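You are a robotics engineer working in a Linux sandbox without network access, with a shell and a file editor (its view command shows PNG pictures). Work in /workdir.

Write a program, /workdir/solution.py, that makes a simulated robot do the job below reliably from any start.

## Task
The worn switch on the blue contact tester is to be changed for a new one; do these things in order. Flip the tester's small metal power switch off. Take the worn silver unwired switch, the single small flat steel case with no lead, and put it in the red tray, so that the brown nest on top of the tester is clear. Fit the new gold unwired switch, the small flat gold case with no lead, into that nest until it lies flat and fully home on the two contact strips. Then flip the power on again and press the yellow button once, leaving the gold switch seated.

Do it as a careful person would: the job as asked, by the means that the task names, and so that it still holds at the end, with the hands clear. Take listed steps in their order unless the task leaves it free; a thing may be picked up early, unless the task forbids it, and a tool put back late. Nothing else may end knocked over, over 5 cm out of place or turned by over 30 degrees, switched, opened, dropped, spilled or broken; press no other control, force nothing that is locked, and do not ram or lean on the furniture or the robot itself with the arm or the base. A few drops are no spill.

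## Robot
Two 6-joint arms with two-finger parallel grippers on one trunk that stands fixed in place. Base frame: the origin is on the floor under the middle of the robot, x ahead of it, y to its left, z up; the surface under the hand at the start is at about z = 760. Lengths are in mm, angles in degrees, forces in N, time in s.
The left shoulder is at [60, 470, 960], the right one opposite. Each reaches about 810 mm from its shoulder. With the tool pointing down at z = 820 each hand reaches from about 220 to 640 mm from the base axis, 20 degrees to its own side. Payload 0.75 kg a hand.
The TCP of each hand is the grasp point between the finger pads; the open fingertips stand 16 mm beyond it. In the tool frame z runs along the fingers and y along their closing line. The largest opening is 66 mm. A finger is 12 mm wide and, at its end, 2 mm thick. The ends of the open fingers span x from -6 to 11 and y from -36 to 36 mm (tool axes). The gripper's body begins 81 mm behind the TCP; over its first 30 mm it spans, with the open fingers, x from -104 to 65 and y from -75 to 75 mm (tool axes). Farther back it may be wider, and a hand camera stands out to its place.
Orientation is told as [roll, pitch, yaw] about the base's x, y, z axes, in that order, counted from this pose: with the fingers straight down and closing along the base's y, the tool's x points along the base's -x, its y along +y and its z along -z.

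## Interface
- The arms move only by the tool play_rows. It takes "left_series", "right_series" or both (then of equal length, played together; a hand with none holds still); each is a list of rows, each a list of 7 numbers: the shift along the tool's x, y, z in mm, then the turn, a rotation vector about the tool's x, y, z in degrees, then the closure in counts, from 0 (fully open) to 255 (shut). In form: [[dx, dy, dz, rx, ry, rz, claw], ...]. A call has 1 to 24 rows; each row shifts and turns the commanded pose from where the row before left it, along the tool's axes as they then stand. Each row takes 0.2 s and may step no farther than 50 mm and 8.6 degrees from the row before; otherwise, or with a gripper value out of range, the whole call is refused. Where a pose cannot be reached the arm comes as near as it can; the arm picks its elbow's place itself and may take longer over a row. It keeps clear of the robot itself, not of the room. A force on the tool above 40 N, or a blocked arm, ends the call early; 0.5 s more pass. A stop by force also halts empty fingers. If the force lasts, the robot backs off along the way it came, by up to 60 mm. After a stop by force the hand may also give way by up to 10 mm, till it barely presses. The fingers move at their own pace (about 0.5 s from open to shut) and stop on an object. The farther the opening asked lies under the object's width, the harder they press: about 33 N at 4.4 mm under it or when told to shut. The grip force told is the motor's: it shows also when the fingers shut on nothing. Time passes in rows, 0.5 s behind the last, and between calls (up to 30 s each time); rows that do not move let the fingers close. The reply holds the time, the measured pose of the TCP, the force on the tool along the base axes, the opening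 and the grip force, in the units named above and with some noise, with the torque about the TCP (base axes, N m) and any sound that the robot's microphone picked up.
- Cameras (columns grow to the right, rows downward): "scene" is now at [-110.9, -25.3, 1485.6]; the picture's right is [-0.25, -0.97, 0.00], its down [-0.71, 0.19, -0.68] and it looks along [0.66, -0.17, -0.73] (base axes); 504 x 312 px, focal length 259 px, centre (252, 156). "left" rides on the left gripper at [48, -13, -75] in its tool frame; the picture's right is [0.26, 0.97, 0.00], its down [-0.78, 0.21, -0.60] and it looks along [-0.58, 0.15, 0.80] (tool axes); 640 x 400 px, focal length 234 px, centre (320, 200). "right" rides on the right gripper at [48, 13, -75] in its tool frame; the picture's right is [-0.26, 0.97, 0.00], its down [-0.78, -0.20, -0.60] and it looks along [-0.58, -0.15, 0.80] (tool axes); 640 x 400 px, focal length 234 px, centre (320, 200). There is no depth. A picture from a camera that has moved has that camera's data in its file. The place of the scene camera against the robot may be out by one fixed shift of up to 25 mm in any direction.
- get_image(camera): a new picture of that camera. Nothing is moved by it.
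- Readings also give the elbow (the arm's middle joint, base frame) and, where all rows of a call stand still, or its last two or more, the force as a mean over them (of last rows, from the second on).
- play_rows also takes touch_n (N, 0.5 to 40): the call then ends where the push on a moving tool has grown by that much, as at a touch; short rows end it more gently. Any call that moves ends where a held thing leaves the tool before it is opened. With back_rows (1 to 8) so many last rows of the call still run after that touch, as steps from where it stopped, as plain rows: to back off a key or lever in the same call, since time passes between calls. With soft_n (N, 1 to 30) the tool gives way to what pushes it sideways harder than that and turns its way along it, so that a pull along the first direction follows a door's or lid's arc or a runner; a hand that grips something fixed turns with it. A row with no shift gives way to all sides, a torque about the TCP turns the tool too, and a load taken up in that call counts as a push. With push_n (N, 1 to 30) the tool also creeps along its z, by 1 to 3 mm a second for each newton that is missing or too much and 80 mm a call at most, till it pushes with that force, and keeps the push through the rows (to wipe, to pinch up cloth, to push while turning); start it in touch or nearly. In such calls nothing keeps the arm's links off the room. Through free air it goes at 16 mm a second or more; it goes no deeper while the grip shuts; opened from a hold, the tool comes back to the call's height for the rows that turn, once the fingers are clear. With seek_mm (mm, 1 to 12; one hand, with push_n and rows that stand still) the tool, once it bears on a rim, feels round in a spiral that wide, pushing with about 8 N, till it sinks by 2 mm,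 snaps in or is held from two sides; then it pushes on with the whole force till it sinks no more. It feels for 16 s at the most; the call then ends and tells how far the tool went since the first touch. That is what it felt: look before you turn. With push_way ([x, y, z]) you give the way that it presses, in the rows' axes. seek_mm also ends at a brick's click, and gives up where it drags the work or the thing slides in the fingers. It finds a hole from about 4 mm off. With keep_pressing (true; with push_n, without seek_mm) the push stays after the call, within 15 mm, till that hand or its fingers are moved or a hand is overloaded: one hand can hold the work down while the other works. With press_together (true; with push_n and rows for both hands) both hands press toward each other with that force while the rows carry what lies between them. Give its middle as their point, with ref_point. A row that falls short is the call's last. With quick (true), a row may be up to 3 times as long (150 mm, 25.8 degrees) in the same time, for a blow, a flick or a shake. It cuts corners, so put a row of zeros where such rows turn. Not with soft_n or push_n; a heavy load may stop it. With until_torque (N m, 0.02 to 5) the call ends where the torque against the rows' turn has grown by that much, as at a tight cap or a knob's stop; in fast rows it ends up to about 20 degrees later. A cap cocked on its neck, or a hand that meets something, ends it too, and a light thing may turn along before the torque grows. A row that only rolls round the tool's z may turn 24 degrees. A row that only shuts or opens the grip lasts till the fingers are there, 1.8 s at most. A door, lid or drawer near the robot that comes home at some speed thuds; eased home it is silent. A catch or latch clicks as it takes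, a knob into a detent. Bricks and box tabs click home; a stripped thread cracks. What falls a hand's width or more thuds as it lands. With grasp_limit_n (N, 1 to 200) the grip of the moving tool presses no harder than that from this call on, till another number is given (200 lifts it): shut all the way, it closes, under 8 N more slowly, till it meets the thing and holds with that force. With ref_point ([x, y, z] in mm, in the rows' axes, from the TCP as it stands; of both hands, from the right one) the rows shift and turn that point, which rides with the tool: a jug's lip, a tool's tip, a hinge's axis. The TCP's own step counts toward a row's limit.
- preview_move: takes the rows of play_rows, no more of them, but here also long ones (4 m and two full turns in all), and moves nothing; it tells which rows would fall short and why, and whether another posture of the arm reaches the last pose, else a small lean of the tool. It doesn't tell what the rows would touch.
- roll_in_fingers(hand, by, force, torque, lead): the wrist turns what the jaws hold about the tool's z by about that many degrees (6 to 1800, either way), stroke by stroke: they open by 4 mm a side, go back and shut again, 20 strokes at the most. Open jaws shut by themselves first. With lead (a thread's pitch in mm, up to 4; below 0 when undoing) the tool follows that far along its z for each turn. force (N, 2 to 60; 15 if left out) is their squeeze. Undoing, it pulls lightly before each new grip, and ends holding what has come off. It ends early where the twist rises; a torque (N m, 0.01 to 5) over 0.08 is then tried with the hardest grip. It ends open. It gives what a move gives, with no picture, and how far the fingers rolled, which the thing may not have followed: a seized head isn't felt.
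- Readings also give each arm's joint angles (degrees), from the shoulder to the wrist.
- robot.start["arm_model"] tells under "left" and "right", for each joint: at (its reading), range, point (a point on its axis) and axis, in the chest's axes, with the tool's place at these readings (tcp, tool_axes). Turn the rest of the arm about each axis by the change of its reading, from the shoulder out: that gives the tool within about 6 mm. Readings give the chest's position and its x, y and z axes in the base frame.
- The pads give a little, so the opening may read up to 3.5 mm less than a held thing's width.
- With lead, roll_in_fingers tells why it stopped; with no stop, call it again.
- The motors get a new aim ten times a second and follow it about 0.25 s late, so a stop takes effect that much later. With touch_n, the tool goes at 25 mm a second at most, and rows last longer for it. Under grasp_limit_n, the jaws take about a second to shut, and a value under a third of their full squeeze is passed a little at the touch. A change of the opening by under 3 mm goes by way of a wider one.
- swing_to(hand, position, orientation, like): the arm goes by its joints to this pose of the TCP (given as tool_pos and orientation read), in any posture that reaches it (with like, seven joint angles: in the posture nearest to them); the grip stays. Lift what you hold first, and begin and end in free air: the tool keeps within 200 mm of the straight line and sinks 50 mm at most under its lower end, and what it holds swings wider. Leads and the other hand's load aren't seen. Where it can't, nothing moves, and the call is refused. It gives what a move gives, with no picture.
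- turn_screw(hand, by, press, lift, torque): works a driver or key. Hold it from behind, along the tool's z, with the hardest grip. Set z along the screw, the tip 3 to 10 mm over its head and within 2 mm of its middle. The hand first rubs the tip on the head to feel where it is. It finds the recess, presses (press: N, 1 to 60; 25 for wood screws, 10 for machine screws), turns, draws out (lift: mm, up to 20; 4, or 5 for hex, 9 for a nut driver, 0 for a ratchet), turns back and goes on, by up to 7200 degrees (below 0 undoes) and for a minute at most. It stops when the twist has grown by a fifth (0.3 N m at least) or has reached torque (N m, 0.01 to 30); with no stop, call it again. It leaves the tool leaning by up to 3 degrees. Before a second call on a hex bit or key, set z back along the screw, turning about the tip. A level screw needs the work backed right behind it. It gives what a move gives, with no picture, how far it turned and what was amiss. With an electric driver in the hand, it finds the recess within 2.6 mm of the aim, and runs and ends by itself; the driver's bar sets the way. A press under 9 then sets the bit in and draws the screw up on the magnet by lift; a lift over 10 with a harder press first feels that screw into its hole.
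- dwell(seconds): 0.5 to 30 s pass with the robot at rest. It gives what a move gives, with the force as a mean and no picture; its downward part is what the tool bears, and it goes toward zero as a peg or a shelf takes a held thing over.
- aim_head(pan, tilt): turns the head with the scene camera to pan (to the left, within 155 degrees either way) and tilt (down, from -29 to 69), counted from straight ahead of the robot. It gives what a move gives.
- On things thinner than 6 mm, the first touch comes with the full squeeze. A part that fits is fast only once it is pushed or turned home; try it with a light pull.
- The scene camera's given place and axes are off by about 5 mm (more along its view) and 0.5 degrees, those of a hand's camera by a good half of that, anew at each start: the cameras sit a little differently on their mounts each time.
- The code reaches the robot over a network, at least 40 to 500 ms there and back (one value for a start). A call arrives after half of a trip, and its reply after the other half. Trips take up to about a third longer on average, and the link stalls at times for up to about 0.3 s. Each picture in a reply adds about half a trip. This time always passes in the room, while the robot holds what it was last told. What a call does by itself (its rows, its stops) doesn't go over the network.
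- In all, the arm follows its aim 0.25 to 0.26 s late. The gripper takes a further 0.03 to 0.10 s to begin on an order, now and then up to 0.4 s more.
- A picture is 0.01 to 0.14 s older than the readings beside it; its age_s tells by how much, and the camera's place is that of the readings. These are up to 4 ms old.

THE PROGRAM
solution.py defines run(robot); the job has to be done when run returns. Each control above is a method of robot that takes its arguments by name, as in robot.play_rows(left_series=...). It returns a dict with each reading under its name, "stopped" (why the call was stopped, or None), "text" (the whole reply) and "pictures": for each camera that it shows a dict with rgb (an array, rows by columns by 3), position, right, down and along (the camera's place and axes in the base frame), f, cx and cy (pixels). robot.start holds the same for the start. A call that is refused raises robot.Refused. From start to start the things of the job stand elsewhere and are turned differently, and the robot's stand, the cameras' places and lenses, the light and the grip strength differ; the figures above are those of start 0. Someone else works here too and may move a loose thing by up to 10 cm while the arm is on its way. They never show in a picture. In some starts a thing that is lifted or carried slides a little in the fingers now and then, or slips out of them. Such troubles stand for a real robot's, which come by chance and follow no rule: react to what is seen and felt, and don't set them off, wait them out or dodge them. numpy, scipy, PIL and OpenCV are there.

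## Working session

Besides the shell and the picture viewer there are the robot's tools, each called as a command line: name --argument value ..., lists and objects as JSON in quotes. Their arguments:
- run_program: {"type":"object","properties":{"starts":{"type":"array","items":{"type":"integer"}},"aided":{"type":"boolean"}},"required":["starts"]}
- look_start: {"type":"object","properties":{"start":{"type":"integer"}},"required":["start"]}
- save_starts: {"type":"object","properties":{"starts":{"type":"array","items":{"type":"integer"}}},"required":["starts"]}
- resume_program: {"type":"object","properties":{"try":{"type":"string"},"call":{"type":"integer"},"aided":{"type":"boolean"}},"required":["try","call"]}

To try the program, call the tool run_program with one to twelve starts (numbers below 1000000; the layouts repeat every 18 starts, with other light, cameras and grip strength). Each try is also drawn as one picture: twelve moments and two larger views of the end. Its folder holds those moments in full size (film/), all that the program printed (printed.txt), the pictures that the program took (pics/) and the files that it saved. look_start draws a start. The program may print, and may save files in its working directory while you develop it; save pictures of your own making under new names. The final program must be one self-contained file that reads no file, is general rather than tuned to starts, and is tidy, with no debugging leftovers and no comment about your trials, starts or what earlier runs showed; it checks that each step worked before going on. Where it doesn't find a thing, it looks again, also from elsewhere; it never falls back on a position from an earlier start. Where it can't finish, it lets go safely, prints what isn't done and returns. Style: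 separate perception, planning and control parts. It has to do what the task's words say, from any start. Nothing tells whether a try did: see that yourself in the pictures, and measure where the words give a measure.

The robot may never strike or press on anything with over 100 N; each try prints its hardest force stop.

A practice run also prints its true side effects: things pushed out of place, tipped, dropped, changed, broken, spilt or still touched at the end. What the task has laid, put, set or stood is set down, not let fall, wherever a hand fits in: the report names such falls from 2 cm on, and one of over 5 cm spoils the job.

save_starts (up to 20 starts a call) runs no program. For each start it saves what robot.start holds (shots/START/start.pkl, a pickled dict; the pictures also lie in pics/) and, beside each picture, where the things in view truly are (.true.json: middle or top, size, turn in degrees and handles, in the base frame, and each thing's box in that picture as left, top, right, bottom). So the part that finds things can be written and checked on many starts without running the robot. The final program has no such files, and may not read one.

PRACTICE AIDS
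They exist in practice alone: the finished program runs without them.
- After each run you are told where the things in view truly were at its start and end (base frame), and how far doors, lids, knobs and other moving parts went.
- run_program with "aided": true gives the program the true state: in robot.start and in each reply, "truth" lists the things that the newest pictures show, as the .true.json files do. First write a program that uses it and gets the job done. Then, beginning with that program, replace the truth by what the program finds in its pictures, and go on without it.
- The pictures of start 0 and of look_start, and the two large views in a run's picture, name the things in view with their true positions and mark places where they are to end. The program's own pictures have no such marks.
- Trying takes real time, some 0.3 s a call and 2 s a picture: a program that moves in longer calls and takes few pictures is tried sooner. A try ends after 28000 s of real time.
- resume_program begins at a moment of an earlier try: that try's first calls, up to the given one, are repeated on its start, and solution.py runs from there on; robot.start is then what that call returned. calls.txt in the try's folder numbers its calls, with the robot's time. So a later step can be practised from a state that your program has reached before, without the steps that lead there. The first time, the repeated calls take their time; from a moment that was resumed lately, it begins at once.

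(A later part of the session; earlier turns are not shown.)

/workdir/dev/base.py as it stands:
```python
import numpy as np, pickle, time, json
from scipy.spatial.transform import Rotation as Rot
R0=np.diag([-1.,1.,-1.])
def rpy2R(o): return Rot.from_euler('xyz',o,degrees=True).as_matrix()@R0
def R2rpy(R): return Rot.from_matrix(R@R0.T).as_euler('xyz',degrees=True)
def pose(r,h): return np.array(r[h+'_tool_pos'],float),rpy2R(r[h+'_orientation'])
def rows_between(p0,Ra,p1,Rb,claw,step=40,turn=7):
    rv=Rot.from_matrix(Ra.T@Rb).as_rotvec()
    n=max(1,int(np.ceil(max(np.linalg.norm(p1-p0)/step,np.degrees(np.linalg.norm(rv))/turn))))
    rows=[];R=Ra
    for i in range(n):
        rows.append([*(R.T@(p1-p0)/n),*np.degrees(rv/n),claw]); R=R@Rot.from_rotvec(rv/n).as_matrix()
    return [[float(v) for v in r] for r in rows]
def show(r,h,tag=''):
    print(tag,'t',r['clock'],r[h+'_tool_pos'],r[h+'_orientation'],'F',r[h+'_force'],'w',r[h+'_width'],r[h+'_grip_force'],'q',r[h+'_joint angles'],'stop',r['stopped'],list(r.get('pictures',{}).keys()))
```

run_program --starts '[0]' --aided true

```text
start 0: the program crashed; ended at 2 s after 2 calls; force stops 0; side effects: none; picture: runs/003_start0/film.png
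truly, at the start (base frame, mm): tester power switch middle [501.0, -43.0, 839.0], turned to 18.0 degrees (shut -18.0, open 18.0); unwired switch middle [500.0, 65.0, 836.0], turned -90.0 degrees; red parts tray top [320.0, -170.0, 763.0], turned -90.0 degrees; unwired switch middle [340.0, 50.0, 764.0], turned -90.0 degrees; tester nest top [500.0, 82.0, 830.0], turned -90.0 degrees; test button middle [497.0, 10.0, 827.0], slid to -0.0 (shut 0.0, open 4.0); parts tray middle [320.0, -170.0, 780.0], turned -90.0 degrees; wired switch middle [314.0, 399.0, 843.0], turned -47.0 degrees; heat dial middle [514.0, -281.0, 845.0], turned to 0.0 degrees (shut 0.0, open 180.0); switch bunch middle [473.0, 380.0, 789.0], turned -90.0 degrees; switch bunch middle [536.0, 332.0, 805.0], turned -90.0 degrees; white sleeve bunch middle [475.0, 408.0, 822.0], turned -87.0 degrees; wired switch middle [327.0, 450.0, 805.0], turned -159.0 degrees; steel case middle [267.0, 431.0, 764.0], turned -110.0 degrees; wired switch middle [346.0, 494.0, 858.0], turned -72.0 degrees; switch bunch middle [463.0, 459.0, 821.0], turned -90.0 degrees
truly, at the end (base frame, mm): tester power switch middle [501.0, -43.0, 839.0], turned to 18.0 degrees (shut -18.0, open 18.0); unwired switch middle [500.0, 65.0, 836.0], turned -90.0 degrees; red parts tray top [320.0, -170.0, 763.0], turned -90.0 degrees; unwired switch middle [340.0, 50.0, 764.0], turned -90.0 degrees; tester nest top [500.0, 82.0, 830.0], turned -90.0 degrees; test button middle [497.0, 10.0, 827.0], slid to -0.0 (shut 0.0, open 4.0); parts tray middle [320.0, -170.0, 780.0], turned -90.0 degrees; switch bunch middle [536.0, 332.0, 805.0], turned -90.0 degrees; switch bunch middle [473.0, 380.0, 789.0], turned -90.0 degrees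; wired switch middle [314.0, 399.0, 843.0], turned -47.0 degrees; white sleeve bunch middle [540.0, 379.0, 828.0], turned -91.0 degrees; white sleeve bunch middle [475.0, 408.0, 822.0], turned -87.0 degrees; heat dial middle [514.0, -281.0, 845.0], turned to 0.0 degrees (shut 0.0, open 180.0); switch bunch middle [585.0, 357.0, 784.0], turned -90.0 degrees; switch bunch middle [463.0, 459.0, 821.0], turned -90.0 degrees; switch bunch middle [679.0, 285.0, 782.0], turned -90.0 degrees
truly, parts that move: tester power switch turns from -18 (shut) to 18 (open) degrees: 18 at the start, 18 to 18 on the way, 18 at the end; test button slides from 0 (shut) to 4 (open) mm: -0 at the start, -0 to -0 on the way, -0 at the end; heat dial turns from 0 (shut) to 180 (open) degrees: 0 at the start, 0 to 0 on the way, 0 at the end
go [ 400.  100. 1000.] [0, 0, 0] t 1.5 [398.0, 101.8, 1002.4] [0.0, 0.1, 0.0] F [-14.9, 16.2, -7.1] w 66.0 0.1 q [47.4, 29.7, 0.0, 58.1, 0.2, 92.3, 47.4] stop None []
clock: 1.5
left_tool_pos: [398.0, 101.8, 1002.4]
left_orientation: [0.0, 0.1, 0.0]
left_force: [-14.9, 16.2, -7.1]
left_torque: [0.09, -0.02, 0.04]
left_width: 66.0
left_grip_force: 0.1
left_joint angles: [47.4, 29.7, 0.0, 58.1, 0.2, 92.3, 47.4]
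left_elbow: [196.0, 322.2, 1191.1]
right_tool_pos: [269.1, -109.4, 1064.8]
right_orientation: [-0.6, 0.1, 0.1]
right_force: [-2.1, -4.9, -3.8]
right_torque: [0.21, -0.05, 0.02]
right_width: 66.0
right_grip_force: 0.1
right_joint angles: [60.0, 11.8, 0.0, 73.7, -0.2, 95.0, 59.8]
right_elbow: [119.8, -365.8, 1240.8]
left joints allow a turn about the tool's z of: [220.0, -120.0]
chest position: [-0.0, -0.0, 959.9]
chest axes: [[1.0, 0.0, 0.0], [0.0, 1.0, 0.0], [0.0, 0.0, 1.0]]
head pan, tilt: [-14.8, 46.8]
dict_keys(['stopped', 'text', 'clock', 'left_tool_pos', 'left_orientation', 'left_force', 'left_torque', 'left_width', 'left_grip_force', 'left_joint angles', 'left_elbow', 'right_tool_pos', 'right_orientation', 'right_force', 'right_torque', 'right_width', 'right_grip_force', 'right_joint angles', 'right_elbow', "left joints allow a turn about the tool's z of", 'chest position', 'chest axes', 'head pan, tilt', 'truth', 'pictures'])
Traceback (most recent call last):
  File "solution.py", line 30, in run
    pic(); print(log[-1]['text'])
    ~~~^^
  File "solution.py", line 28, in pic
    q=robot.get_image(camera='left'); log.append(q); show(q,h,'pic')
                                                     ~~~~^^^^^^^^^^^
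  File "solution.py", line 15, in show
    print(tag,'t',r['clock'],r[h+'_tool_pos'],r[h+'_orientation'],'F',r[h+'_force'],'w',r[h+'_width'],r[h+'_grip_force'],'q',r[h+'_joint angles'],'stop',r['stopped'],list(r.get('pictures',{}).keys()))
                  ~^^^^^^^^^
KeyError: 'clock'
```

```bash
cd /workdir; cat dev/base.py > solution.py; cat >> solution.py <<'E'
def run(robot):
    r=robot.start; h='left'
    log=[]
    cp,cR=pose(r,h)
    def go(p,o,claw=0):
        nonlocal cp,cR,r
        p=np.array(p,float);R=rpy2R(o)
        rows=rows_between(cp,cR,p,R,claw)
        r=robot.play_rows(left_series=rows); cp,cR=p,R
        show(r,h,f'go {p} {o}')
    def pic():
        q=robot.get_image(camera='left'); log.append((r,q))
    go([400,100,1000],[0,0,0])
    pic(); print(log[-1][1]['text'],log[-1][1].keys())
    for i in range(3):
        r=robot.play_rows(left_series=[[0,0,0,0,0,0,0]]); show(r,h,'still')
    go([480,82,930],[0,-15,0]);pic()
    go([495,82,880],[0,-15,0]);pic()
    go([495,82,870],[0,-15,0],255);pic()
    go([470,20,900],[0,-30,0],0);pic()
    go([490,-20,890],[-20,-20,0],0);pic()
    go([490,60,890],[-10,-10,-45],0);pic()
    print(robot.preview_move(left_series=[[0,-200,0,0,0,0,0]]))
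    pickle.dump(log,open('log.pkl','wb'))
E
```

```text
(no output)
```

run_program --starts '[0]' --aided true

```text
start 0: the program ran to its end; ended at 18 s after 18 calls; force stops 0; side effects: none; picture: runs/004_start0/film.png
truly, at the start (base frame, mm): tester power switch middle [501.0, -43.0, 839.0], turned to 18.0 degrees (shut -18.0, open 18.0); unwired switch middle [500.0, 65.0, 836.0], turned -90.0 degrees; red parts tray top [320.0, -170.0, 763.0], turned -90.0 degrees; unwired switch middle [340.0, 50.0, 764.0], turned -90.0 degrees; tester nest top [500.0, 82.0, 830.0], turned -90.0 degrees; test button middle [497.0, 10.0, 827.0], slid to -0.0 (shut 0.0, open 4.0); parts tray middle [320.0, -170.0, 780.0], turned -90.0 degrees; wired switch middle [314.0, 399.0, 843.0], turned -47.0 degrees; heat dial middle [514.0, -281.0, 845.0], turned to 0.0 degrees (shut 0.0, open 180.0); switch bunch middle [473.0, 380.0, 789.0], turned -90.0 degrees; switch bunch middle [536.0, 332.0, 805.0], turned -90.0 degrees; white sleeve bunch middle [475.0, 408.0, 822.0], turned -87.0 degrees; wired switch middle [327.0, 450.0, 805.0], turned -159.0 degrees; steel case middle [267.0, 431.0, 764.0], turned -110.0 degrees; wired switch middle [346.0, 494.0, 858.0], turned -72.0 degrees; switch bunch middle [463.0, 459.0, 821.0], turned -90.0 degrees
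truly, at the end (base frame, mm): tester power switch middle [501.0, -43.0, 839.0], turned to 18.0 degrees (shut -18.0, open 18.0); unwired switch middle [500.0, 65.0, 836.0], turned -90.0 degrees; red parts tray top [320.0, -170.0, 763.0], turned -90.0 degrees; unwired switch middle [340.0, 50.0, 764.0], turned -90.0 degrees; tester nest top [500.0, 82.0, 830.0], turned -90.0 degrees; test button middle [497.0, 10.0, 827.0], slid to -0.0 (shut 0.0, open 4.0); switch bunch middle [536.0, 332.0, 805.0], turned -90.0 degrees; parts tray middle [320.0, -170.0, 780.0], turned -90.0 degrees; switch bunch middle [679.0, 285.0, 782.0], turned -90.0 degrees; switch bunch middle [473.0, 380.0, 789.0], turned -90.0 degrees; switch bunch middle [585.0, 357.0, 784.0], turned -90.0 degrees; white sleeve bunch middle [540.0, 379.0, 828.0], turned -91.0 degrees; heat dial middle [514.0, -281.0, 845.0], turned to 0.0 degrees (shut 0.0, open 180.0); white sleeve bunch middle [475.0, 408.0, 822.0], turned -87.0 degrees; wired switch middle [314.0, 399.0, 843.0], turned -47.0 degrees; switch bunch middle [463.0, 459.0, 821.0], turned -90.0 degrees
truly, parts that move: tester power switch turns from -18 (shut) to 18 (open) degrees: 18 at the start, 18 to 18 on the way, 18 at the end; test button slides from 0 (shut) to 4 (open) mm: -0 at the start, -0 to -0 on the way, -0 at the end; heat dial turns from 0 (shut) to 180 (open) degrees: 0 at the start, 0 to 0 on the way, 0 at the end
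 48.0, 0.0, 47.9, 11.4, 75.1, -7.3] stop None []
{'stopped': None, 'text': 'every row is in reach', 'every row is in reach': '', 'truth': [{'name': 'tester power switch', 'centre': [501.0, -43.0, 839.0], 'handles': [[503.0, -43.0, 845.0]], 'moves': 'turns', 'axis': [0.0, 1.0, 0.0], 'pivot': [497.0, -43.0, 826.0], 'now': 18.0, 'shut_open': [-18.0, 18.0]}, {'name': 'unwired switch', 'centre': [500.0, 65.0, 836.0], 'size': [24.0, 19.0, 8.0], 'yaw': -90.0, 'tilt': 0, 'foot_top_z': [832.0, 840.0]}, {'name': 'red parts tray', 'top': [320.0, -170.0, 763.0], 'size': [136.0, 106.0], 'yaw': -90.0}, {'name': 'unwired switch', 'centre': [340.0, 50.0, 764.0], 'size': [24.0, 19.0, 8.0], 'yaw': -90.0, 'tilt': 0, 'foot_top_z': [760.0, 768.0]}, {'name': 'tester nest', 'top': [500.0, 82.0, 830.0], 'size': [30.0, 25.0], 'yaw': -90.0}, {'name': 'test button', 'centre': [497.0, 10.0, 827.0], 'moves': 'slides', 'axis': [0.0, 0.0, -1.0], 'now': -0.0, 'shut_open': [0.0, 4.0]}, {'name': 'switch bunch', 'centre': [536.0, 332.0, 805.0], 'size': [283.0, 448.0, 92.0], 'yaw': -90.0, 'tilt': 2, 'foot_top_z': [751.0, 860.0]}, {'name': 'parts tray', 'centre': [320.0, -170.0, 780.0], 'size': [150.0, 120.0, 40.0], 'yaw': -90.0, 'tilt': 0, 'foot_top_z': [760.0, 800.0]}, {'name': 'switch bunch', 'centre': [679.0, 285.0, 782.0], 'size': [132.0, 419.0, 45.0], 'yaw': -90.0, 'tilt': 0, 'foot_top_z': [760.0, 805.0]}, {'name': 'switch bunch', 'centre': [473.0, 380.0, 789.0], 'size': [142.0, 464.0, 58.0], 'yaw': -90.0, 'tilt': 0, 'foot_top_z': [759.0, 818.0]}, {'name': 'switch bunch', 'centre': [585.0, 357.0, 784.0], 'size': [150.0, 467.0, 49.0], 'yaw': -90.0, 'tilt': 0, 'foot_top_z': [760.0, 809.0]}, {'name': 'white sleeve bunch', 'centre': [540.0, 379.0, 828.0], 'size': [184.0, 175.0, 41.0], 'yaw': -91.0, 'tilt':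 2, 'foot_top_z': [802.0, 853.0]}, {'name': 'heat dial', 'centre': [514.0, -281.0, 845.0], 'handles': [[514.0, -281.0, 850.0]], 'moves': 'turns', 'axis': [0.0, 0.0, -1.0], 'pivot': [514.0, -281.0, 835.0], 'now': 0.0, 'shut_open': [0.0, 180.0]}, {'name': 'white sleeve bunch', 'centre': [475.0, 408.0, 822.0], 'size': [249.0, 170.0, 58.0], 'yaw': -87.0, 'tilt': 2, 'foot_top_z': [790.0, 854.0]}, {'name': 'wired switch', 'centre': [314.0, 399.0, 843.0], 'size': [24.0, 19.0, 8.0], 'yaw': -47.0, 'tilt': 47, 'foot_top_z': [830.0, 855.0]}, {'name': 'switch bunch', 'centre': [463.0, 459.0, 821.0], 'size': [245.0, 458.0, 62.0], 'yaw': -90.0, 'tilt': 4, 'foot_top_z': [773.0, 869.0]}], 'pictures': {}}
```

```bash
cd /workdir; ls -R runs/004_start0 | head -60; cut -c1-250 runs/004_start0/printed.txt; cat runs/004_start0/calls.txt | cut -c1-200; python3 - <<'E'
import pickle,numpy as np,cv2
L=pickle.load(open('runs/004_start0/log.pkl','rb'))
ims=[q['pictures']['left']['rgb'] for r,q in L]
ims=[i[::-1,::-1] for i in ims]
cv2.imwrite('dev/a.png',np.vstack([np.hstack(ims[1:3]),np.hstack(ims[3:5]),np.hstack(ims[5:7])])[...,::-1])
E
```

```text
runs/004_start0:
calls.txt
film
film.png
log.pkl
pics
printed.txt
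solution.py

runs/004_start0/film:
00_0s.png
01_0s.png
02_7s.png
03_7s.png
04_7s.png
05_12s.png
06_12s.png
07_17s.png
08_17s.png
09_17s.png
10_18s.png
11_18s.png

runs/004_start0/pics:
000_left.json
000_left.png
000_right.json
000_right.png
000_scene.json
000_scene.png
002_left.json
002_left.png
008_left.json
008_left.png
010_left.json
010_left.png
012_left.json
012_left.png
015_left.json
015_left.png
017_left.json
017_left.png
019_left.json
019_left.png
go [ 400.  100. 1000.] [0, 0, 0] t 1.5 [398.4, 101.8, 1002.3] [-0.1, 0.1, 0.0] F [-15.0, 16.4, -7.3] w 66.0 0.1 q [47.3, 29.7, 0.0, 58.1, 0.2, 92.2, 47.3] stop None []
taken dict_keys(['stopped', 'text', 'taken', 'truth', 'pictures'])
still t 2.9 [399.0, 101.5, 1002.0] [-0.1, 0.2, 0.0] F [-13.5, 14.5, -6.3] w 66.0 0.2 q [47.3, 29.8, 0.0, 58.0, 0.3, 92.2, 47.2] stop None []
still t 3.9 [399.1, 101.4, 1002.1] [-0.2, 0.1, 0.0] F [-12.9, 12.6, -4.7] w 66.0 0.1 q [47.3, 29.8, 0.0, 58.0, 0.3, 92.2, 47.2] stop None []
still t 5.0 [399.3, 101.3, 1002.2] [-0.2, 0.1, 0.0] F [-10.8, 11.0, -4.1] w 66.0 0.0 q [47.3, 29.9, 0.0, 57.9, 0.3, 92.2, 47.2] stop None []
go [480.  82. 930.] [0, -15, 0] t 6.5 [478.6, 82.2, 932.0] [-0.2, -14.2, -0.1] F [-13.4, 13.7, -1.4] w 66.0 0.0 q [46.3, 39.5, 0.0, 55.8, -10.4, 75.0, 48.0] stop None []
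go [495.  82. 880.] [0, -15, 0] t 8.2 [495.1, 79.3, 886.9] [-0.8, -15.0, 0.0] F [3.2, -4.1, 5.3] w 66.0 0.1 q [45.3, 43.9, 0.0, 56.7, -10.8, 68.6, 48.2] stop None []
go [495.  82. 870.] [0, -15, 0] t 10.1 [495.9, 79.4, 877.5] [-0.8, -14.9, 0.0] F [4.5, -5.3, 5.4] w 0.0 25.6 q [45.2, 44.4, 0.0, 57.5, -10.7, 67.2, 48.2] stop None []
go [470.  20. 900.] [0, -30, 0] t 11.9 [468.3, 21.8, 897.2] [0.4, -28.9, -0.1] F [-12.4, 17.3, -1.2] w 66.0 0.0 q [55.2, 44.6, 0.0, 56.9, -26.4, 63.9, 63.9] stop None []
go [490. -20. 890.] [-20, -20, 0] t 14.0 [488.3, -20.1, 891.9] [-19.7, -19.8, -0.1] F [-17.1, 19.5, -0.8] w 66.0 0.0 q [49.2, 47.8, 0.0, 51.5, -1.5, 53.2, 46.2] stop None []
go [490.  60. 890.] [-10, -10, -45] t 16.9 [488.3, 58.2, 891.8] [-10.3, -10.1, -44.5] F [-9.4, 6.8, 0.4] w 66.0 0.1 q [40.2, 48.0, 0.0, 47.9, 11.4, 75.1, -7.3] stop None []
{'stopped': None, 'text': 'every row is in reach', 'every row is in reach': '', 'truth': [{'name': 'tester power switch', 'centre': [501.0, -43.0, 839.0], 'handles': [[503.0, -43.0, 845.0]], 'moves': 'turns', 'axis': [0.0, 1.0, 0.0], 'pivot': [497.0,
1 1.5 s play_rows
2 1.8 s get_image
3 2.9 s play_rows
4 3.9 s play_rows
5 5.0 s play_rows
6 6.5 s play_rows
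7 6.8 s get_image
8 8.2 s play_rows
9 8.5 s get_image
10 10.1 s play_rows
11 10.4 s get_image
12 11.9 s play_rows
13 12.2 s get_image
14 14.0 s play_rows
15 14.3 s get_image
16 16.9 s play_rows
17 17.1 s get_image
18 17.6 s preview_move
```

View /workdir/dev/a.png

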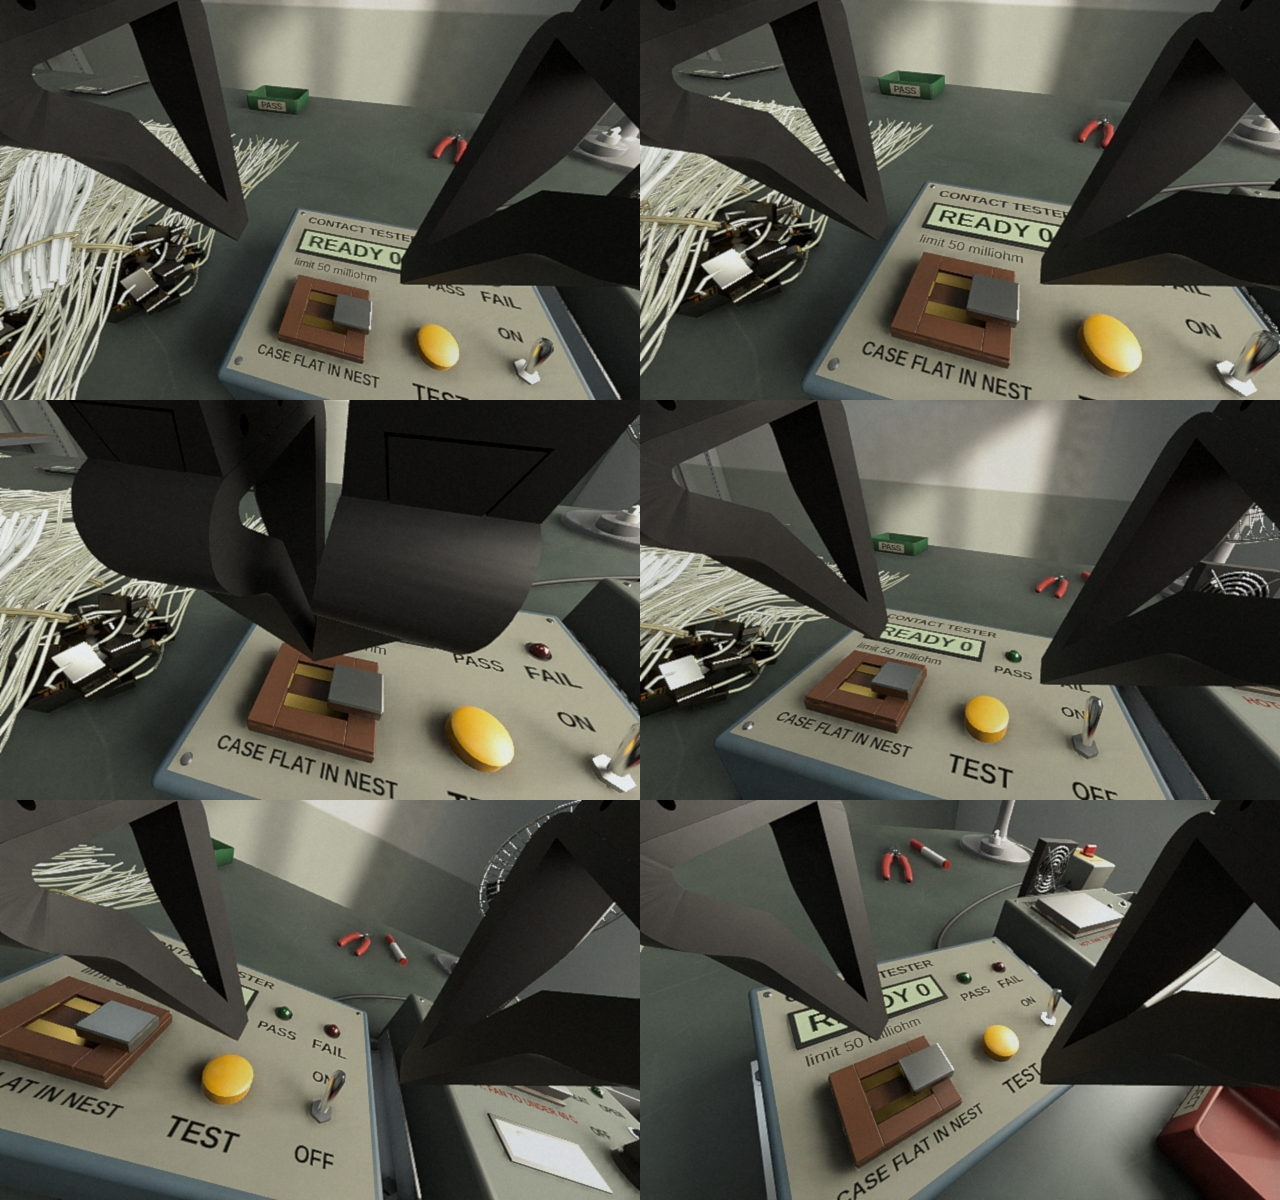

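```bash
cd /workdir; python3 - <<'E'
import pickle,numpy as np,cv2
L=pickle.load(open('runs/004_start0/log.pkl','rb'))
ims=[q['pictures']['left']['rgb'][::-1,::-1] for r,q in L]
def z(i,x,y,w,h,s): return cv2.resize(ims[i][y:y+h,x:x+w],None,fx=s,fy=s,interpolation=cv2.INTER_CUBIC)
a=z(3,230,220,180,150,4); b=z(5,0,160,180,150,4); c=z(6,170,220,180,150,4); d=z(5,190,200,180,150,4)
cv2.imwrite('dev/a.png',np.vstack([np.hstack([a,b]),np.hstack([c,d])])[...,::-1])
E
```

```text
(no output)
```

View /workdir/dev/a.png

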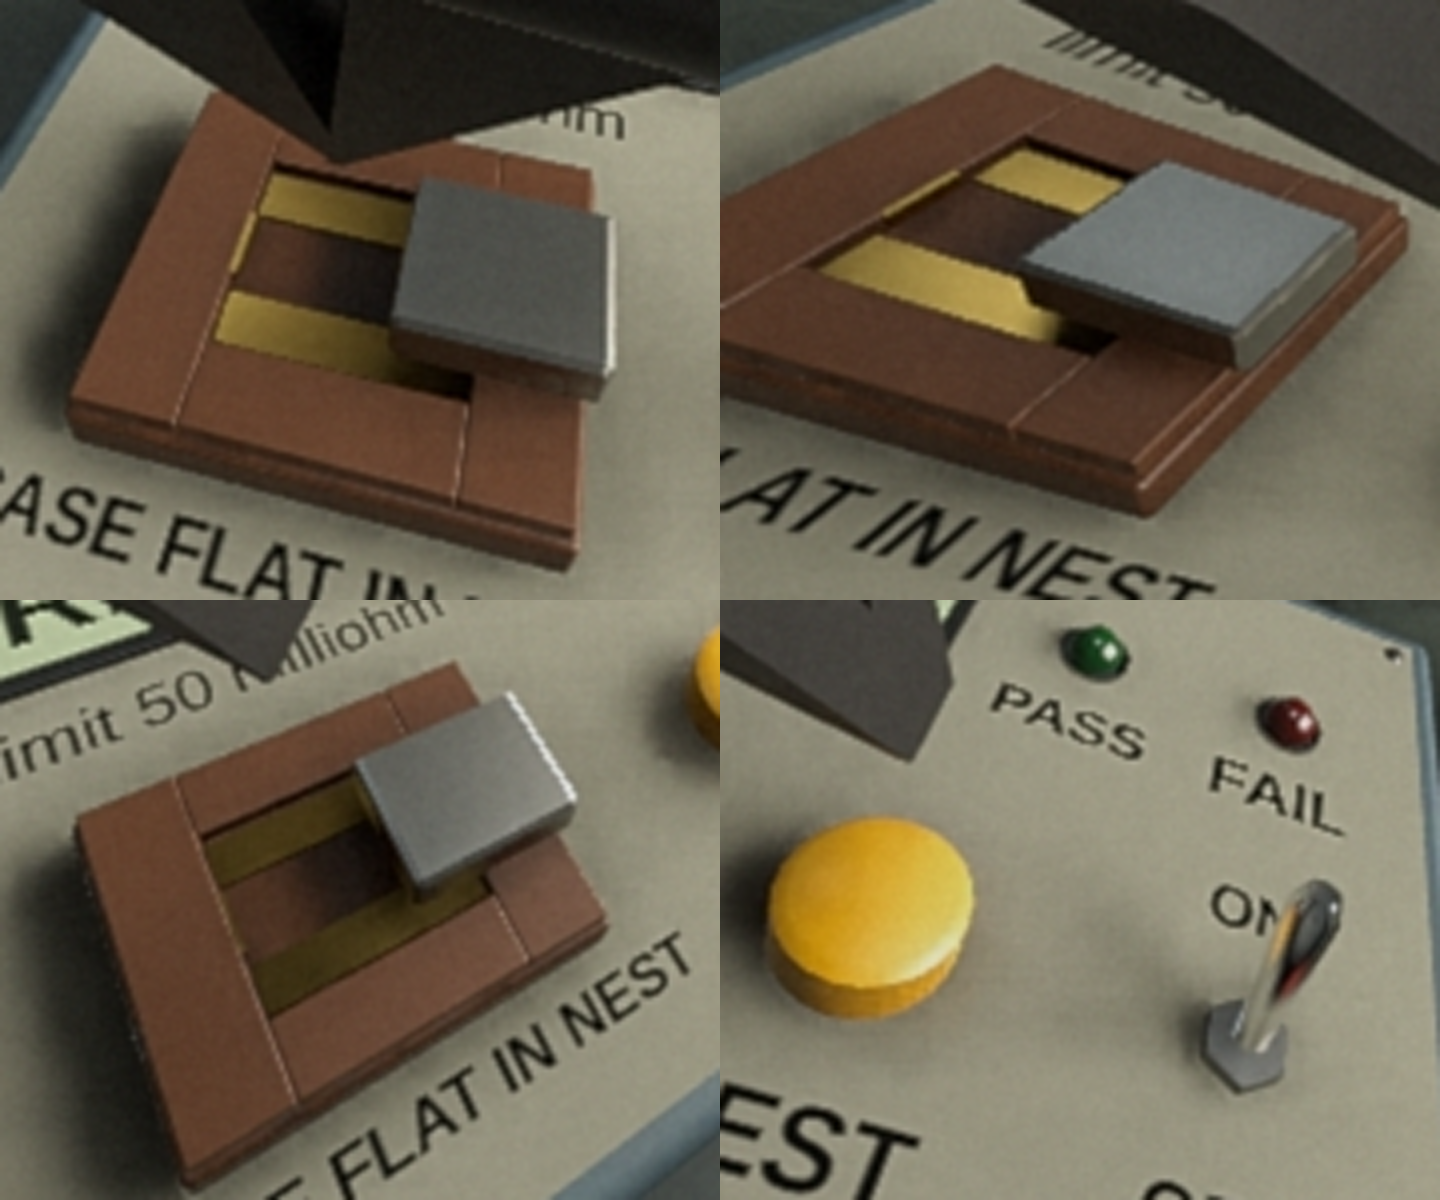

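View /workdir/runs/004_start0/film.png

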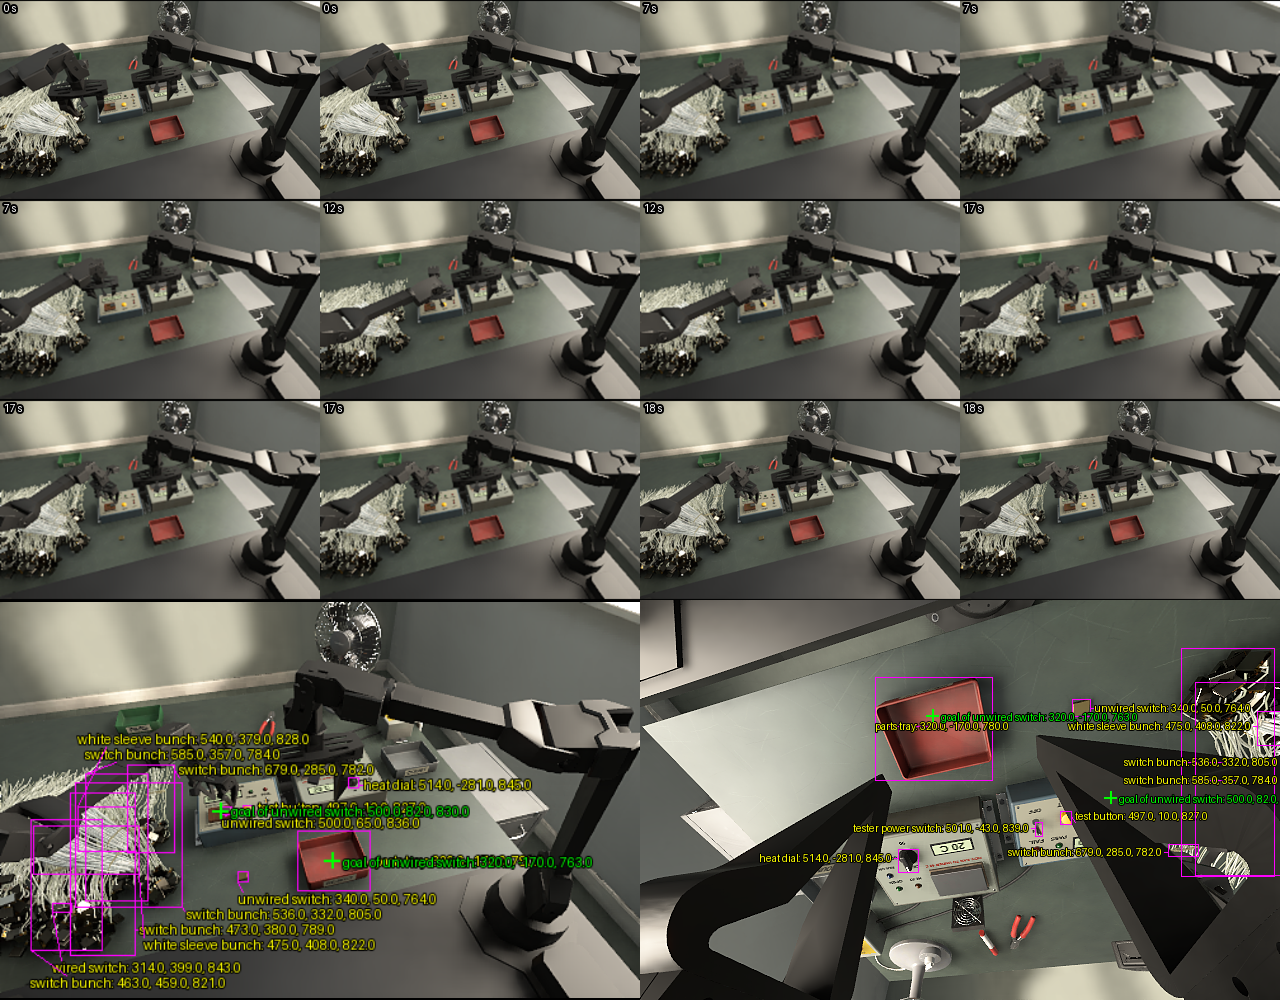

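```bash
cd /workdir; cat dev/base.py > solution.py; cat >> solution.py <<'E'
def lean(az,th,yaw):
    a=np.radians(az); ax=np.array([np.sin(a),-np.cos(a),0])
    return Rot.from_rotvec(ax*np.radians(th)).as_matrix()@rpy2R([0,0,yaw])
def run(robot):
    S={'r':robot.start}
    log=[]
    cmd={h:pose(robot.start,h) for h in('left','right')}
    T={t['name']:t for t in robot.start['truth']}
    N=np.array(T['tester nest']['top'])
    gold=[t for t in robot.start['truth'] if t['name']=='unwired switch' and t['centre'][2]<800][0]
    G=np.array(gold['centre'])
    def go(h,p,R,claw=0):
        p=np.array(p,float)
        rows=rows_between(*cmd[h],p,R,claw)
        for i in range(0,len(rows),24):
            S['r']=robot.play_rows(**{h+'_series':rows[i:i+24]})
        cmd[h]=(p,R)
    def pic(h):
        q=robot.get_image(camera=h); log.append(dict(h=h,r=S['r'],pic=q['pictures'][h],cmd=cmd[h]))
    go('right',[270,-350,1060],rpy2R([0,0,0]))
    h='left'
    for d,az,th,yaw,claw in [((-10,0,200),-40,10,0,0),((20,-40,180),-40,20,0,0),((-30,-40,120),-40,10,0,0),((30,0,110),-40,20,0,0),((0,-60,100),-45,25,-45,0),((0,-70,100),-45,25,-90,0),((0,-20,70),-90,20,-90,100),((0,0,55),-90,20,-90,150),((0,0,55),0,20,0,150),((0,0,55),-40,15,45,150),((0,-125,60),-45,35,-45,255),((0,-72,50),-45,25,0,255)]:
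        go(h,N+d,lean(az,th,yaw),claw); pic(h)
    go(h,[G[0],G[1],950],lean(0,0,0),0); pic(h)
    for dz,az,th,yaw,claw in [(100,0,0,0,0),(50,0,20,0,100),(30,0,20,0,150),(50,-90,20,-90,100),(50,0,0,45,100)]:
        go(h,G+[0,0,dz],lean(az,th,yaw),claw); pic(h)
    go(h,[G[0],G[1],1000],lean(0,0,0),0)
    go(h,[270,350,1060],rpy2R([0,0,0]))
    h='right'
    for d,az,th,yaw,claw in [((-30,-100,180),40,10,0,0),((0,-100,100),40,25,45,0),((0,-125,60),45,20,90,255),((0,-125,60),45,20,0,150)]:
        go(h,N+d,lean(az,th,yaw),claw); pic(h)
    go(h,[320,-170,950],lean(0,0,0),0); pic(h)
    go(h,[320,-170,850],lean(0,0,0),150); pic(h)
    pickle.dump(dict(log=log,start=robot.start),open('log.pkl','wb'))
E
```

```text
(no output)
```

run_program --starts '[0]' --aided true

```text
start 0: the program ran to its end; ended at 70 s after 51 calls; force stops 0; side effects: none; picture: runs/005_start0/film.png
truly, at the start (base frame, mm): tester power switch middle [501.0, -43.0, 839.0], turned to 18.0 degrees (shut -18.0, open 18.0); unwired switch middle [500.0, 65.0, 836.0], turned -90.0 degrees; red parts tray top [320.0, -170.0, 763.0], turned -90.0 degrees; unwired switch middle [340.0, 50.0, 764.0], turned -90.0 degrees; tester nest top [500.0, 82.0, 830.0], turned -90.0 degrees; test button middle [497.0, 10.0, 827.0], slid to -0.0 (shut 0.0, open 4.0); parts tray middle [320.0, -170.0, 780.0], turned -90.0 degrees; wired switch middle [314.0, 399.0, 843.0], turned -47.0 degrees; heat dial middle [514.0, -281.0, 845.0], turned to 0.0 degrees (shut 0.0, open 180.0); switch bunch middle [473.0, 380.0, 789.0], turned -90.0 degrees; switch bunch middle [536.0, 332.0, 805.0], turned -90.0 degrees; white sleeve bunch middle [475.0, 408.0, 822.0], turned -87.0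 degrees; wired switch middle [327.0, 450.0, 805.0], turned -159.0 degrees; steel case middle [267.0, 431.0, 764.0], turned -110.0 degrees; wired switch middle [346.0, 494.0, 858.0], turned -72.0 degrees; switch bunch middle [463.0, 459.0, 821.0], turned -90.0 degrees
truly, at the end (base frame, mm): unwired switch middle [500.0, 65.0, 836.0], turned -90.0 degrees; red parts tray top [320.0, -170.0, 763.0], turned -90.0 degrees; unwired switch middle [340.0, 50.0, 764.0], turned -90.0 degrees; tester nest top [500.0, 82.0, 830.0], turned -90.0 degrees; test button middle [497.0, 10.0, 827.0], slid to -0.0 (shut 0.0, open 4.0); parts tray middle [320.0, -170.0, 780.0], turned -90.0 degrees; heat dial middle [514.0, -281.0, 845.0], turned to 0.0 degrees (shut 0.0, open 180.0); wired switch middle [314.0, 399.0, 843.0], turned -47.0 degrees; wired switch middle [346.0, 494.0, 858.0], turned -72.0 degrees; wired switch middle [327.0, 450.0, 805.0], turned -159.0 degrees; wired switch middle [401.0, 516.0, 858.0], turned -91.0 degrees; white sleeve bunch middle [475.0, 408.0, 822.0], turned -87.0 degrees; switch bunch middle [463.0, 459.0, 821.0], turned -90.0 degrees; steel case middle [267.0, 431.0, 764.0], turned -110.0 degrees; wired switch middle [310.0, 513.0, 789.0], turned -81.0 degrees; switch lead middle [454.0, 509.0, 841.0]
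truly, parts that move: tester power switch turns from -18 (shut) to 18 (open) degrees: 18 at the start, 18 to 18 on the way, 18 at the end; test button slides from 0 (shut) to 4 (open) mm: -0 at the start, -0 to -0 on the way, -0 at the end; heat dial turns from 0 (shut) to 180 (open) degrees: 0 at the start, 0 to 0 on the way, 0 at the end; cooling fan switch turns from -18 (shut) to 18 (open) degrees: -18 at the start, -18 to -18 on the way, -18 at the end
```

```bash
cd /workdir; cat > dev/mlog.py <<'E'
import pickle,numpy as np,cv2,sys
L=pickle.load(open(sys.argv[1]+'/log.pkl','rb'))['log']
idx=[int(a) for a in sys.argv[2].split(',')]; sc=float(sys.argv[3]); nc=int(sys.argv[4])
ims=[]
for i in idx:
    im=np.ascontiguousarray(L[i]['pic']['rgb'][::-1,::-1,::-1]); im=cv2.resize(im,None,fx=sc,fy=sc,interpolation=cv2.INTER_AREA if sc<1 else cv2.INTER_CUBIC)
    cv2.putText(im,str(i),(5,20),0,0.7,(0,255,255),2); ims.append(im)
while len(ims)%nc: ims.append(ims[0]*0)
cv2.imwrite('dev/a.png',np.vstack([np.hstack(ims[i:i+nc]) for i in range(0,len(ims),nc)]))
E
python3 dev/mlog.py runs/005_start0 0,1,2,3,4,5,6,7,8,9,10,11,12,13,14,15,16,17,18,19,20,21,22,23 0.6 4
```

```text
(no output)
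```

View /workdir/dev/a.png

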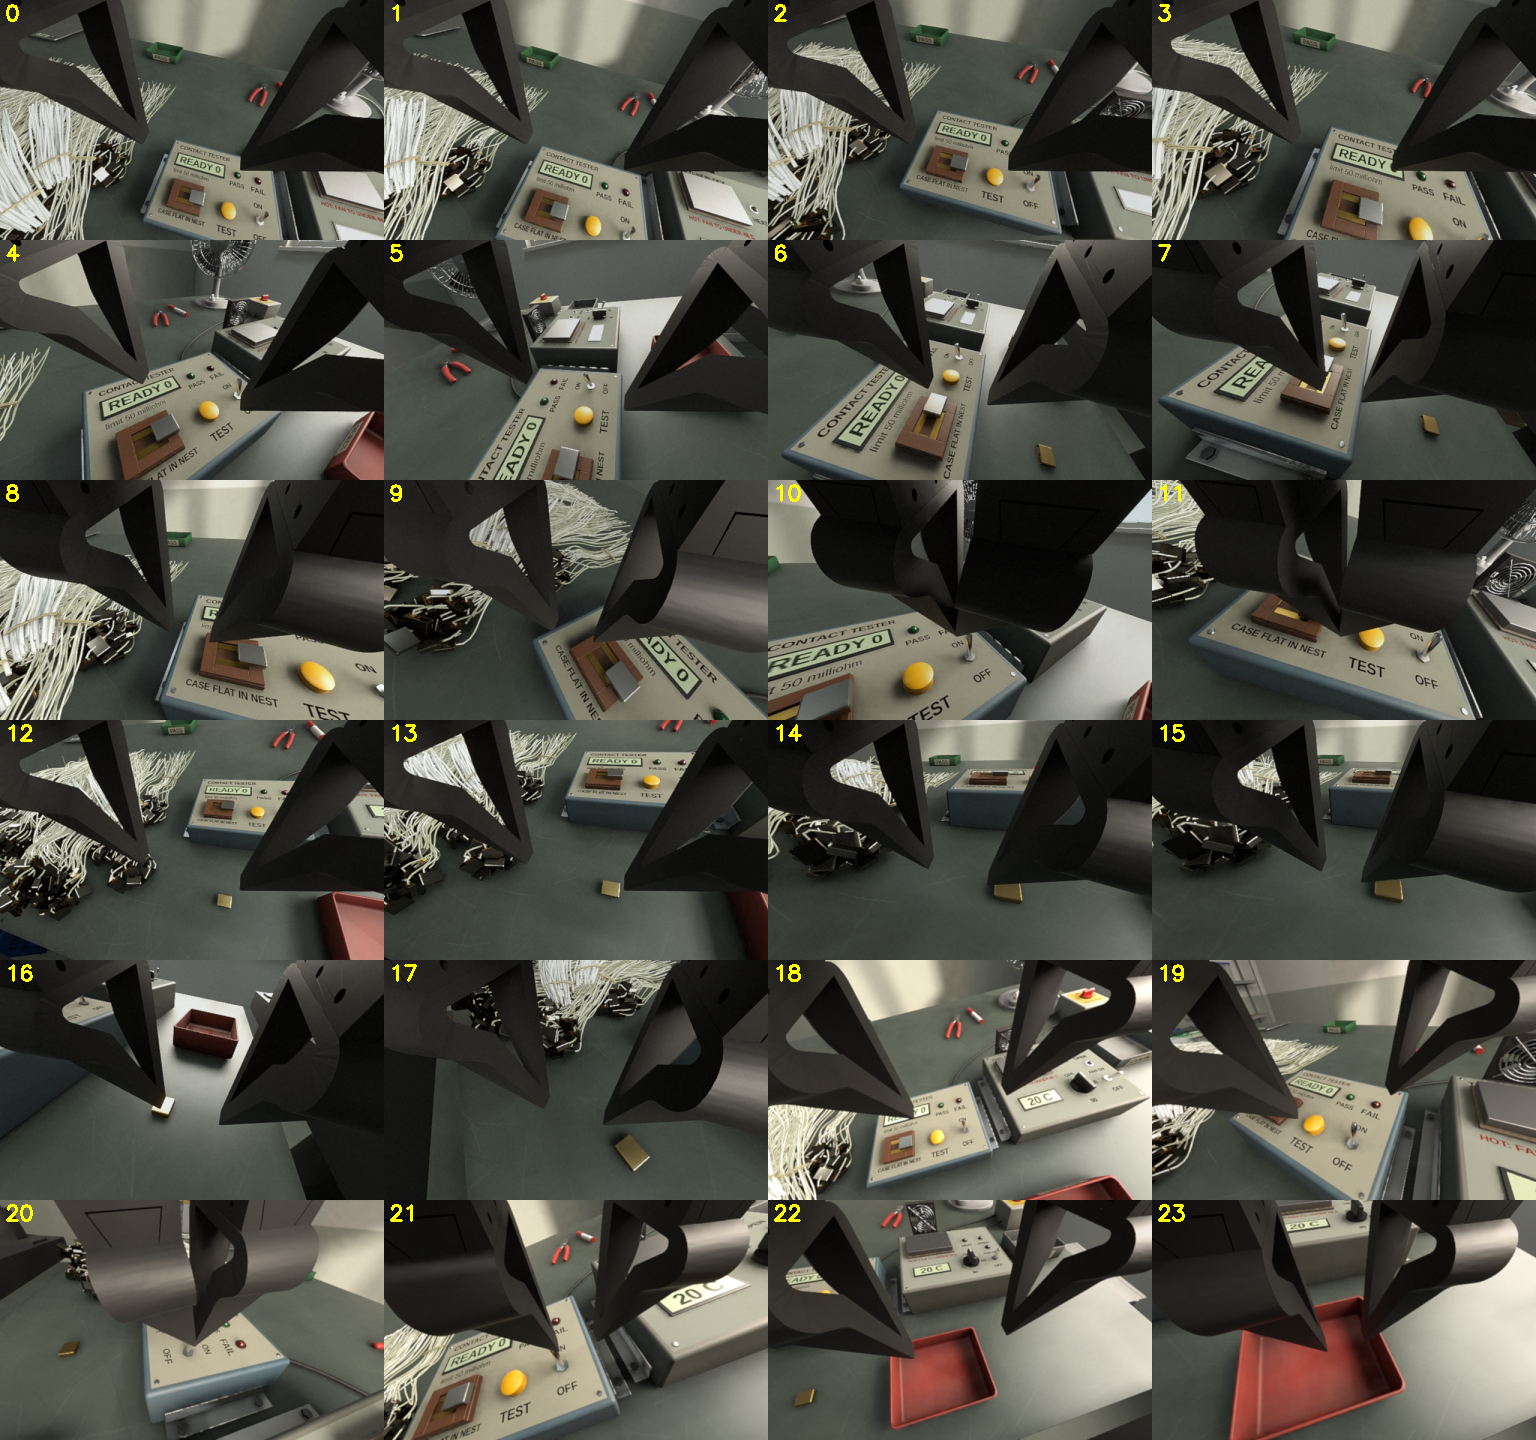

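```bash
cd /workdir; cat > dev/ba.py <<'E'
import pickle,numpy as np,cv2,sys
from scipy.spatial.transform import Rotation as Rot
from scipy.optimize import least_squares
L=pickle.load(open('runs/005_start0/log.pkl','rb'))['log']
idx=[0,1,2,3,4,5,6,7,8,9,10,11,18,19,21]
Z=822.
def cam(p):
    R=np.array([p['right'],p['down'],p['along']]).T; u,s,v=np.linalg.svd(R); return np.array(p['position'],float),u@v
def proj(c,R,X):
    d=(X-c)@R; return d[...,:2]/d[...,2:]*234+[319.5,199.5]
def back(c,R,uv,z):
    d=np.c_[(uv-[319.5,199.5])/234,np.ones(len(uv))]@R.T; return c+d*((z-c[2])/d[:,2])[:,None]
S=4
def grid(z,S=S):
    xs=610-np.arange(0,170*S)/S; ys=150-np.arange(0,240*S)/S
    return np.stack([*np.meshgrid(xs,ys,indexing='ij'),np.full((len(xs),len(ys)),z)],-1)
def ortho(im,c,R,z,S=S):
    uv=proj(c,R,grid(z,S)).astype(np.float32); return cv2.remap(im,uv[...,0],uv[...,1],cv2.INTER_CUBIC),uv
if __name__=='__main__':
  sift=cv2.SIFT_create(contrastThreshold=0.02)
  cams={i:cam(L[i]['pic']) for i in idx}
  for it in range(3):
    F={}
    for i in idx:
        o,uv=ortho(L[i]['pic']['rgb'],*cams[i],Z)
        g=cv2.cvtColor(o,cv2.COLOR_RGB2GRAY)
        k,d=sift.detectAndCompute(g,None)
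        P=np.array([p.pt for p in k]); X=np.c_[610-P[:,1]/S,150-P[:,0]/S,np.full(len(P),Z)]
        F[i]=(X,d,proj(*cams[i],X))
    M=[]
    for a in idx:
        for b in idx:
            if b<=a: continue
            m=cv2.BFMatcher().knnMatch(F[a][1],F[b][1],k=2)
            m=[x for x,y in m if x.distance<0.75*y.distance and np.linalg.norm(F[a][0][x.queryIdx]-F[b][0][x.trainIdx])<(40 if it==0 else 2)]
            if len(m)<12: continue
            ia=np.array([x.queryIdx for x in m]); ib=np.array([x.trainIdx for x in m])
            H,inl=cv2.findHomography(F[a][0][ia,:2],F[b][0][ib,:2],cv2.RANSAC,0.5)
            if H is None or inl.sum()<12: continue
            inl=inl[:,0]>0; M.append((a,b,F[a][2][ia[inl]],F[b][2][ib[inl]]))
    print(len(M),sum(len(m[2]) for m in M))
    c0={i:cam(L[i]['pic']) for i in idx}
    def unpack(x): return {i:(c0[i][0]+x[6*k:6*k+3],Rot.from_rotvec(x[6*k+3:6*k+6]/100).as_matrix()@c0[i][1]) for k,i in enumerate(idx)}
    def res(x):
        C=unpack(x); r=[x*0.02]
        for a,b,ua,ub in M:
            r.append((proj(*C[b],back(*C[a],ua,Z))-ub).ravel()); r.append((proj(*C[a],back(*C[b],ub,Z))-ua).ravel())
        return np.concatenate(r)
    s=least_squares(res,np.zeros(6*len(idx)) if it==0 else s.x,loss='soft_l1',f_scale=0.3)
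    cams=unpack(s.x); print(np.median(abs(s.fun)))
  for k,i in enumerate(idx): print(i,s.x[6*k:6*k+3].round(1),np.degrees(s.x[6*k+3:6*k+6]/100).round(2))
  pickle.dump(cams,open('dev/cams.pkl','wb'))
  O=[]
  for i in idx:
    o,uv=ortho(L[i]['pic']['rgb'],*cams[i],Z); o=o.astype(float); ok=(uv[...,0]>0)&(uv[...,0]<639)&(uv[...,1]>0)&(uv[...,1]<399)
    dark=cv2.morphologyEx((o.mean(-1)<55).astype(np.uint8),cv2.MORPH_OPEN,np.ones((25,25)))
    o[(~ok)|(dark>0)]=np.nan; O.append(o)
  m=np.nan_to_num(np.nanmedian(O,0)).astype(np.uint8); cv2.imwrite('dev/a.png',m[...,::-1])
E
python3 dev/ba.py 2>&1 | grep -v Warn
```

```text
  m=np.nan_to_num(np.nanmedian(O,0)).astype(np.uint8); cv2.imwrite('dev/a.png',m[...,::-1])
97 4909
0.170792811008738
99 5211
0.1660236675596991
98 5262
0.16489422575429558
0 [-1.6  9.9 -8. ] [ 1.1   1.27 -0.02]
1 [ 0.3 10.1 -5.5] [ 0.93  1.35 -0.02]
2 [ 6.9  2.2 13.7] [-1.31 -1.32 -0.45]
3 [-0.1  5.6 -5.5] [ 0.93  0.55 -0.69]
4 [ 2.1  0.2 -1.8] [ 1.39  0.97 -0.79]
5 [-1.7 -3.7 -1.7] [ 1.61  0.84 -0.59]
6 [-3.8 -5.5 -1.9] [ 1.45  1.08 -1.08]
7 [-4.2 -6.  -2.1] [ 1.38  1.13 -1.23]
8 [ 2.1  4.2 -1.4] [ 1.61  0.71 -0.45]
9 [-2.5  7.7 -5.1] [ 1.29  0.77 -0.79]
10 [ 2.2 -1.  -0.6] [ 1.73  0.41 -0.66]
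11 [ 1.3  3.1 -2.9] [ 1.69  0.47 -0.88]
18 [-0.3 -9.2  4.9] [0.12 4.41 2.48]
19 [-0.1 -9.2  2.5] [0.43 4.56 0.24]
21 [-0.1 -8.   4.3] [0.72 4.55 0.08]
```

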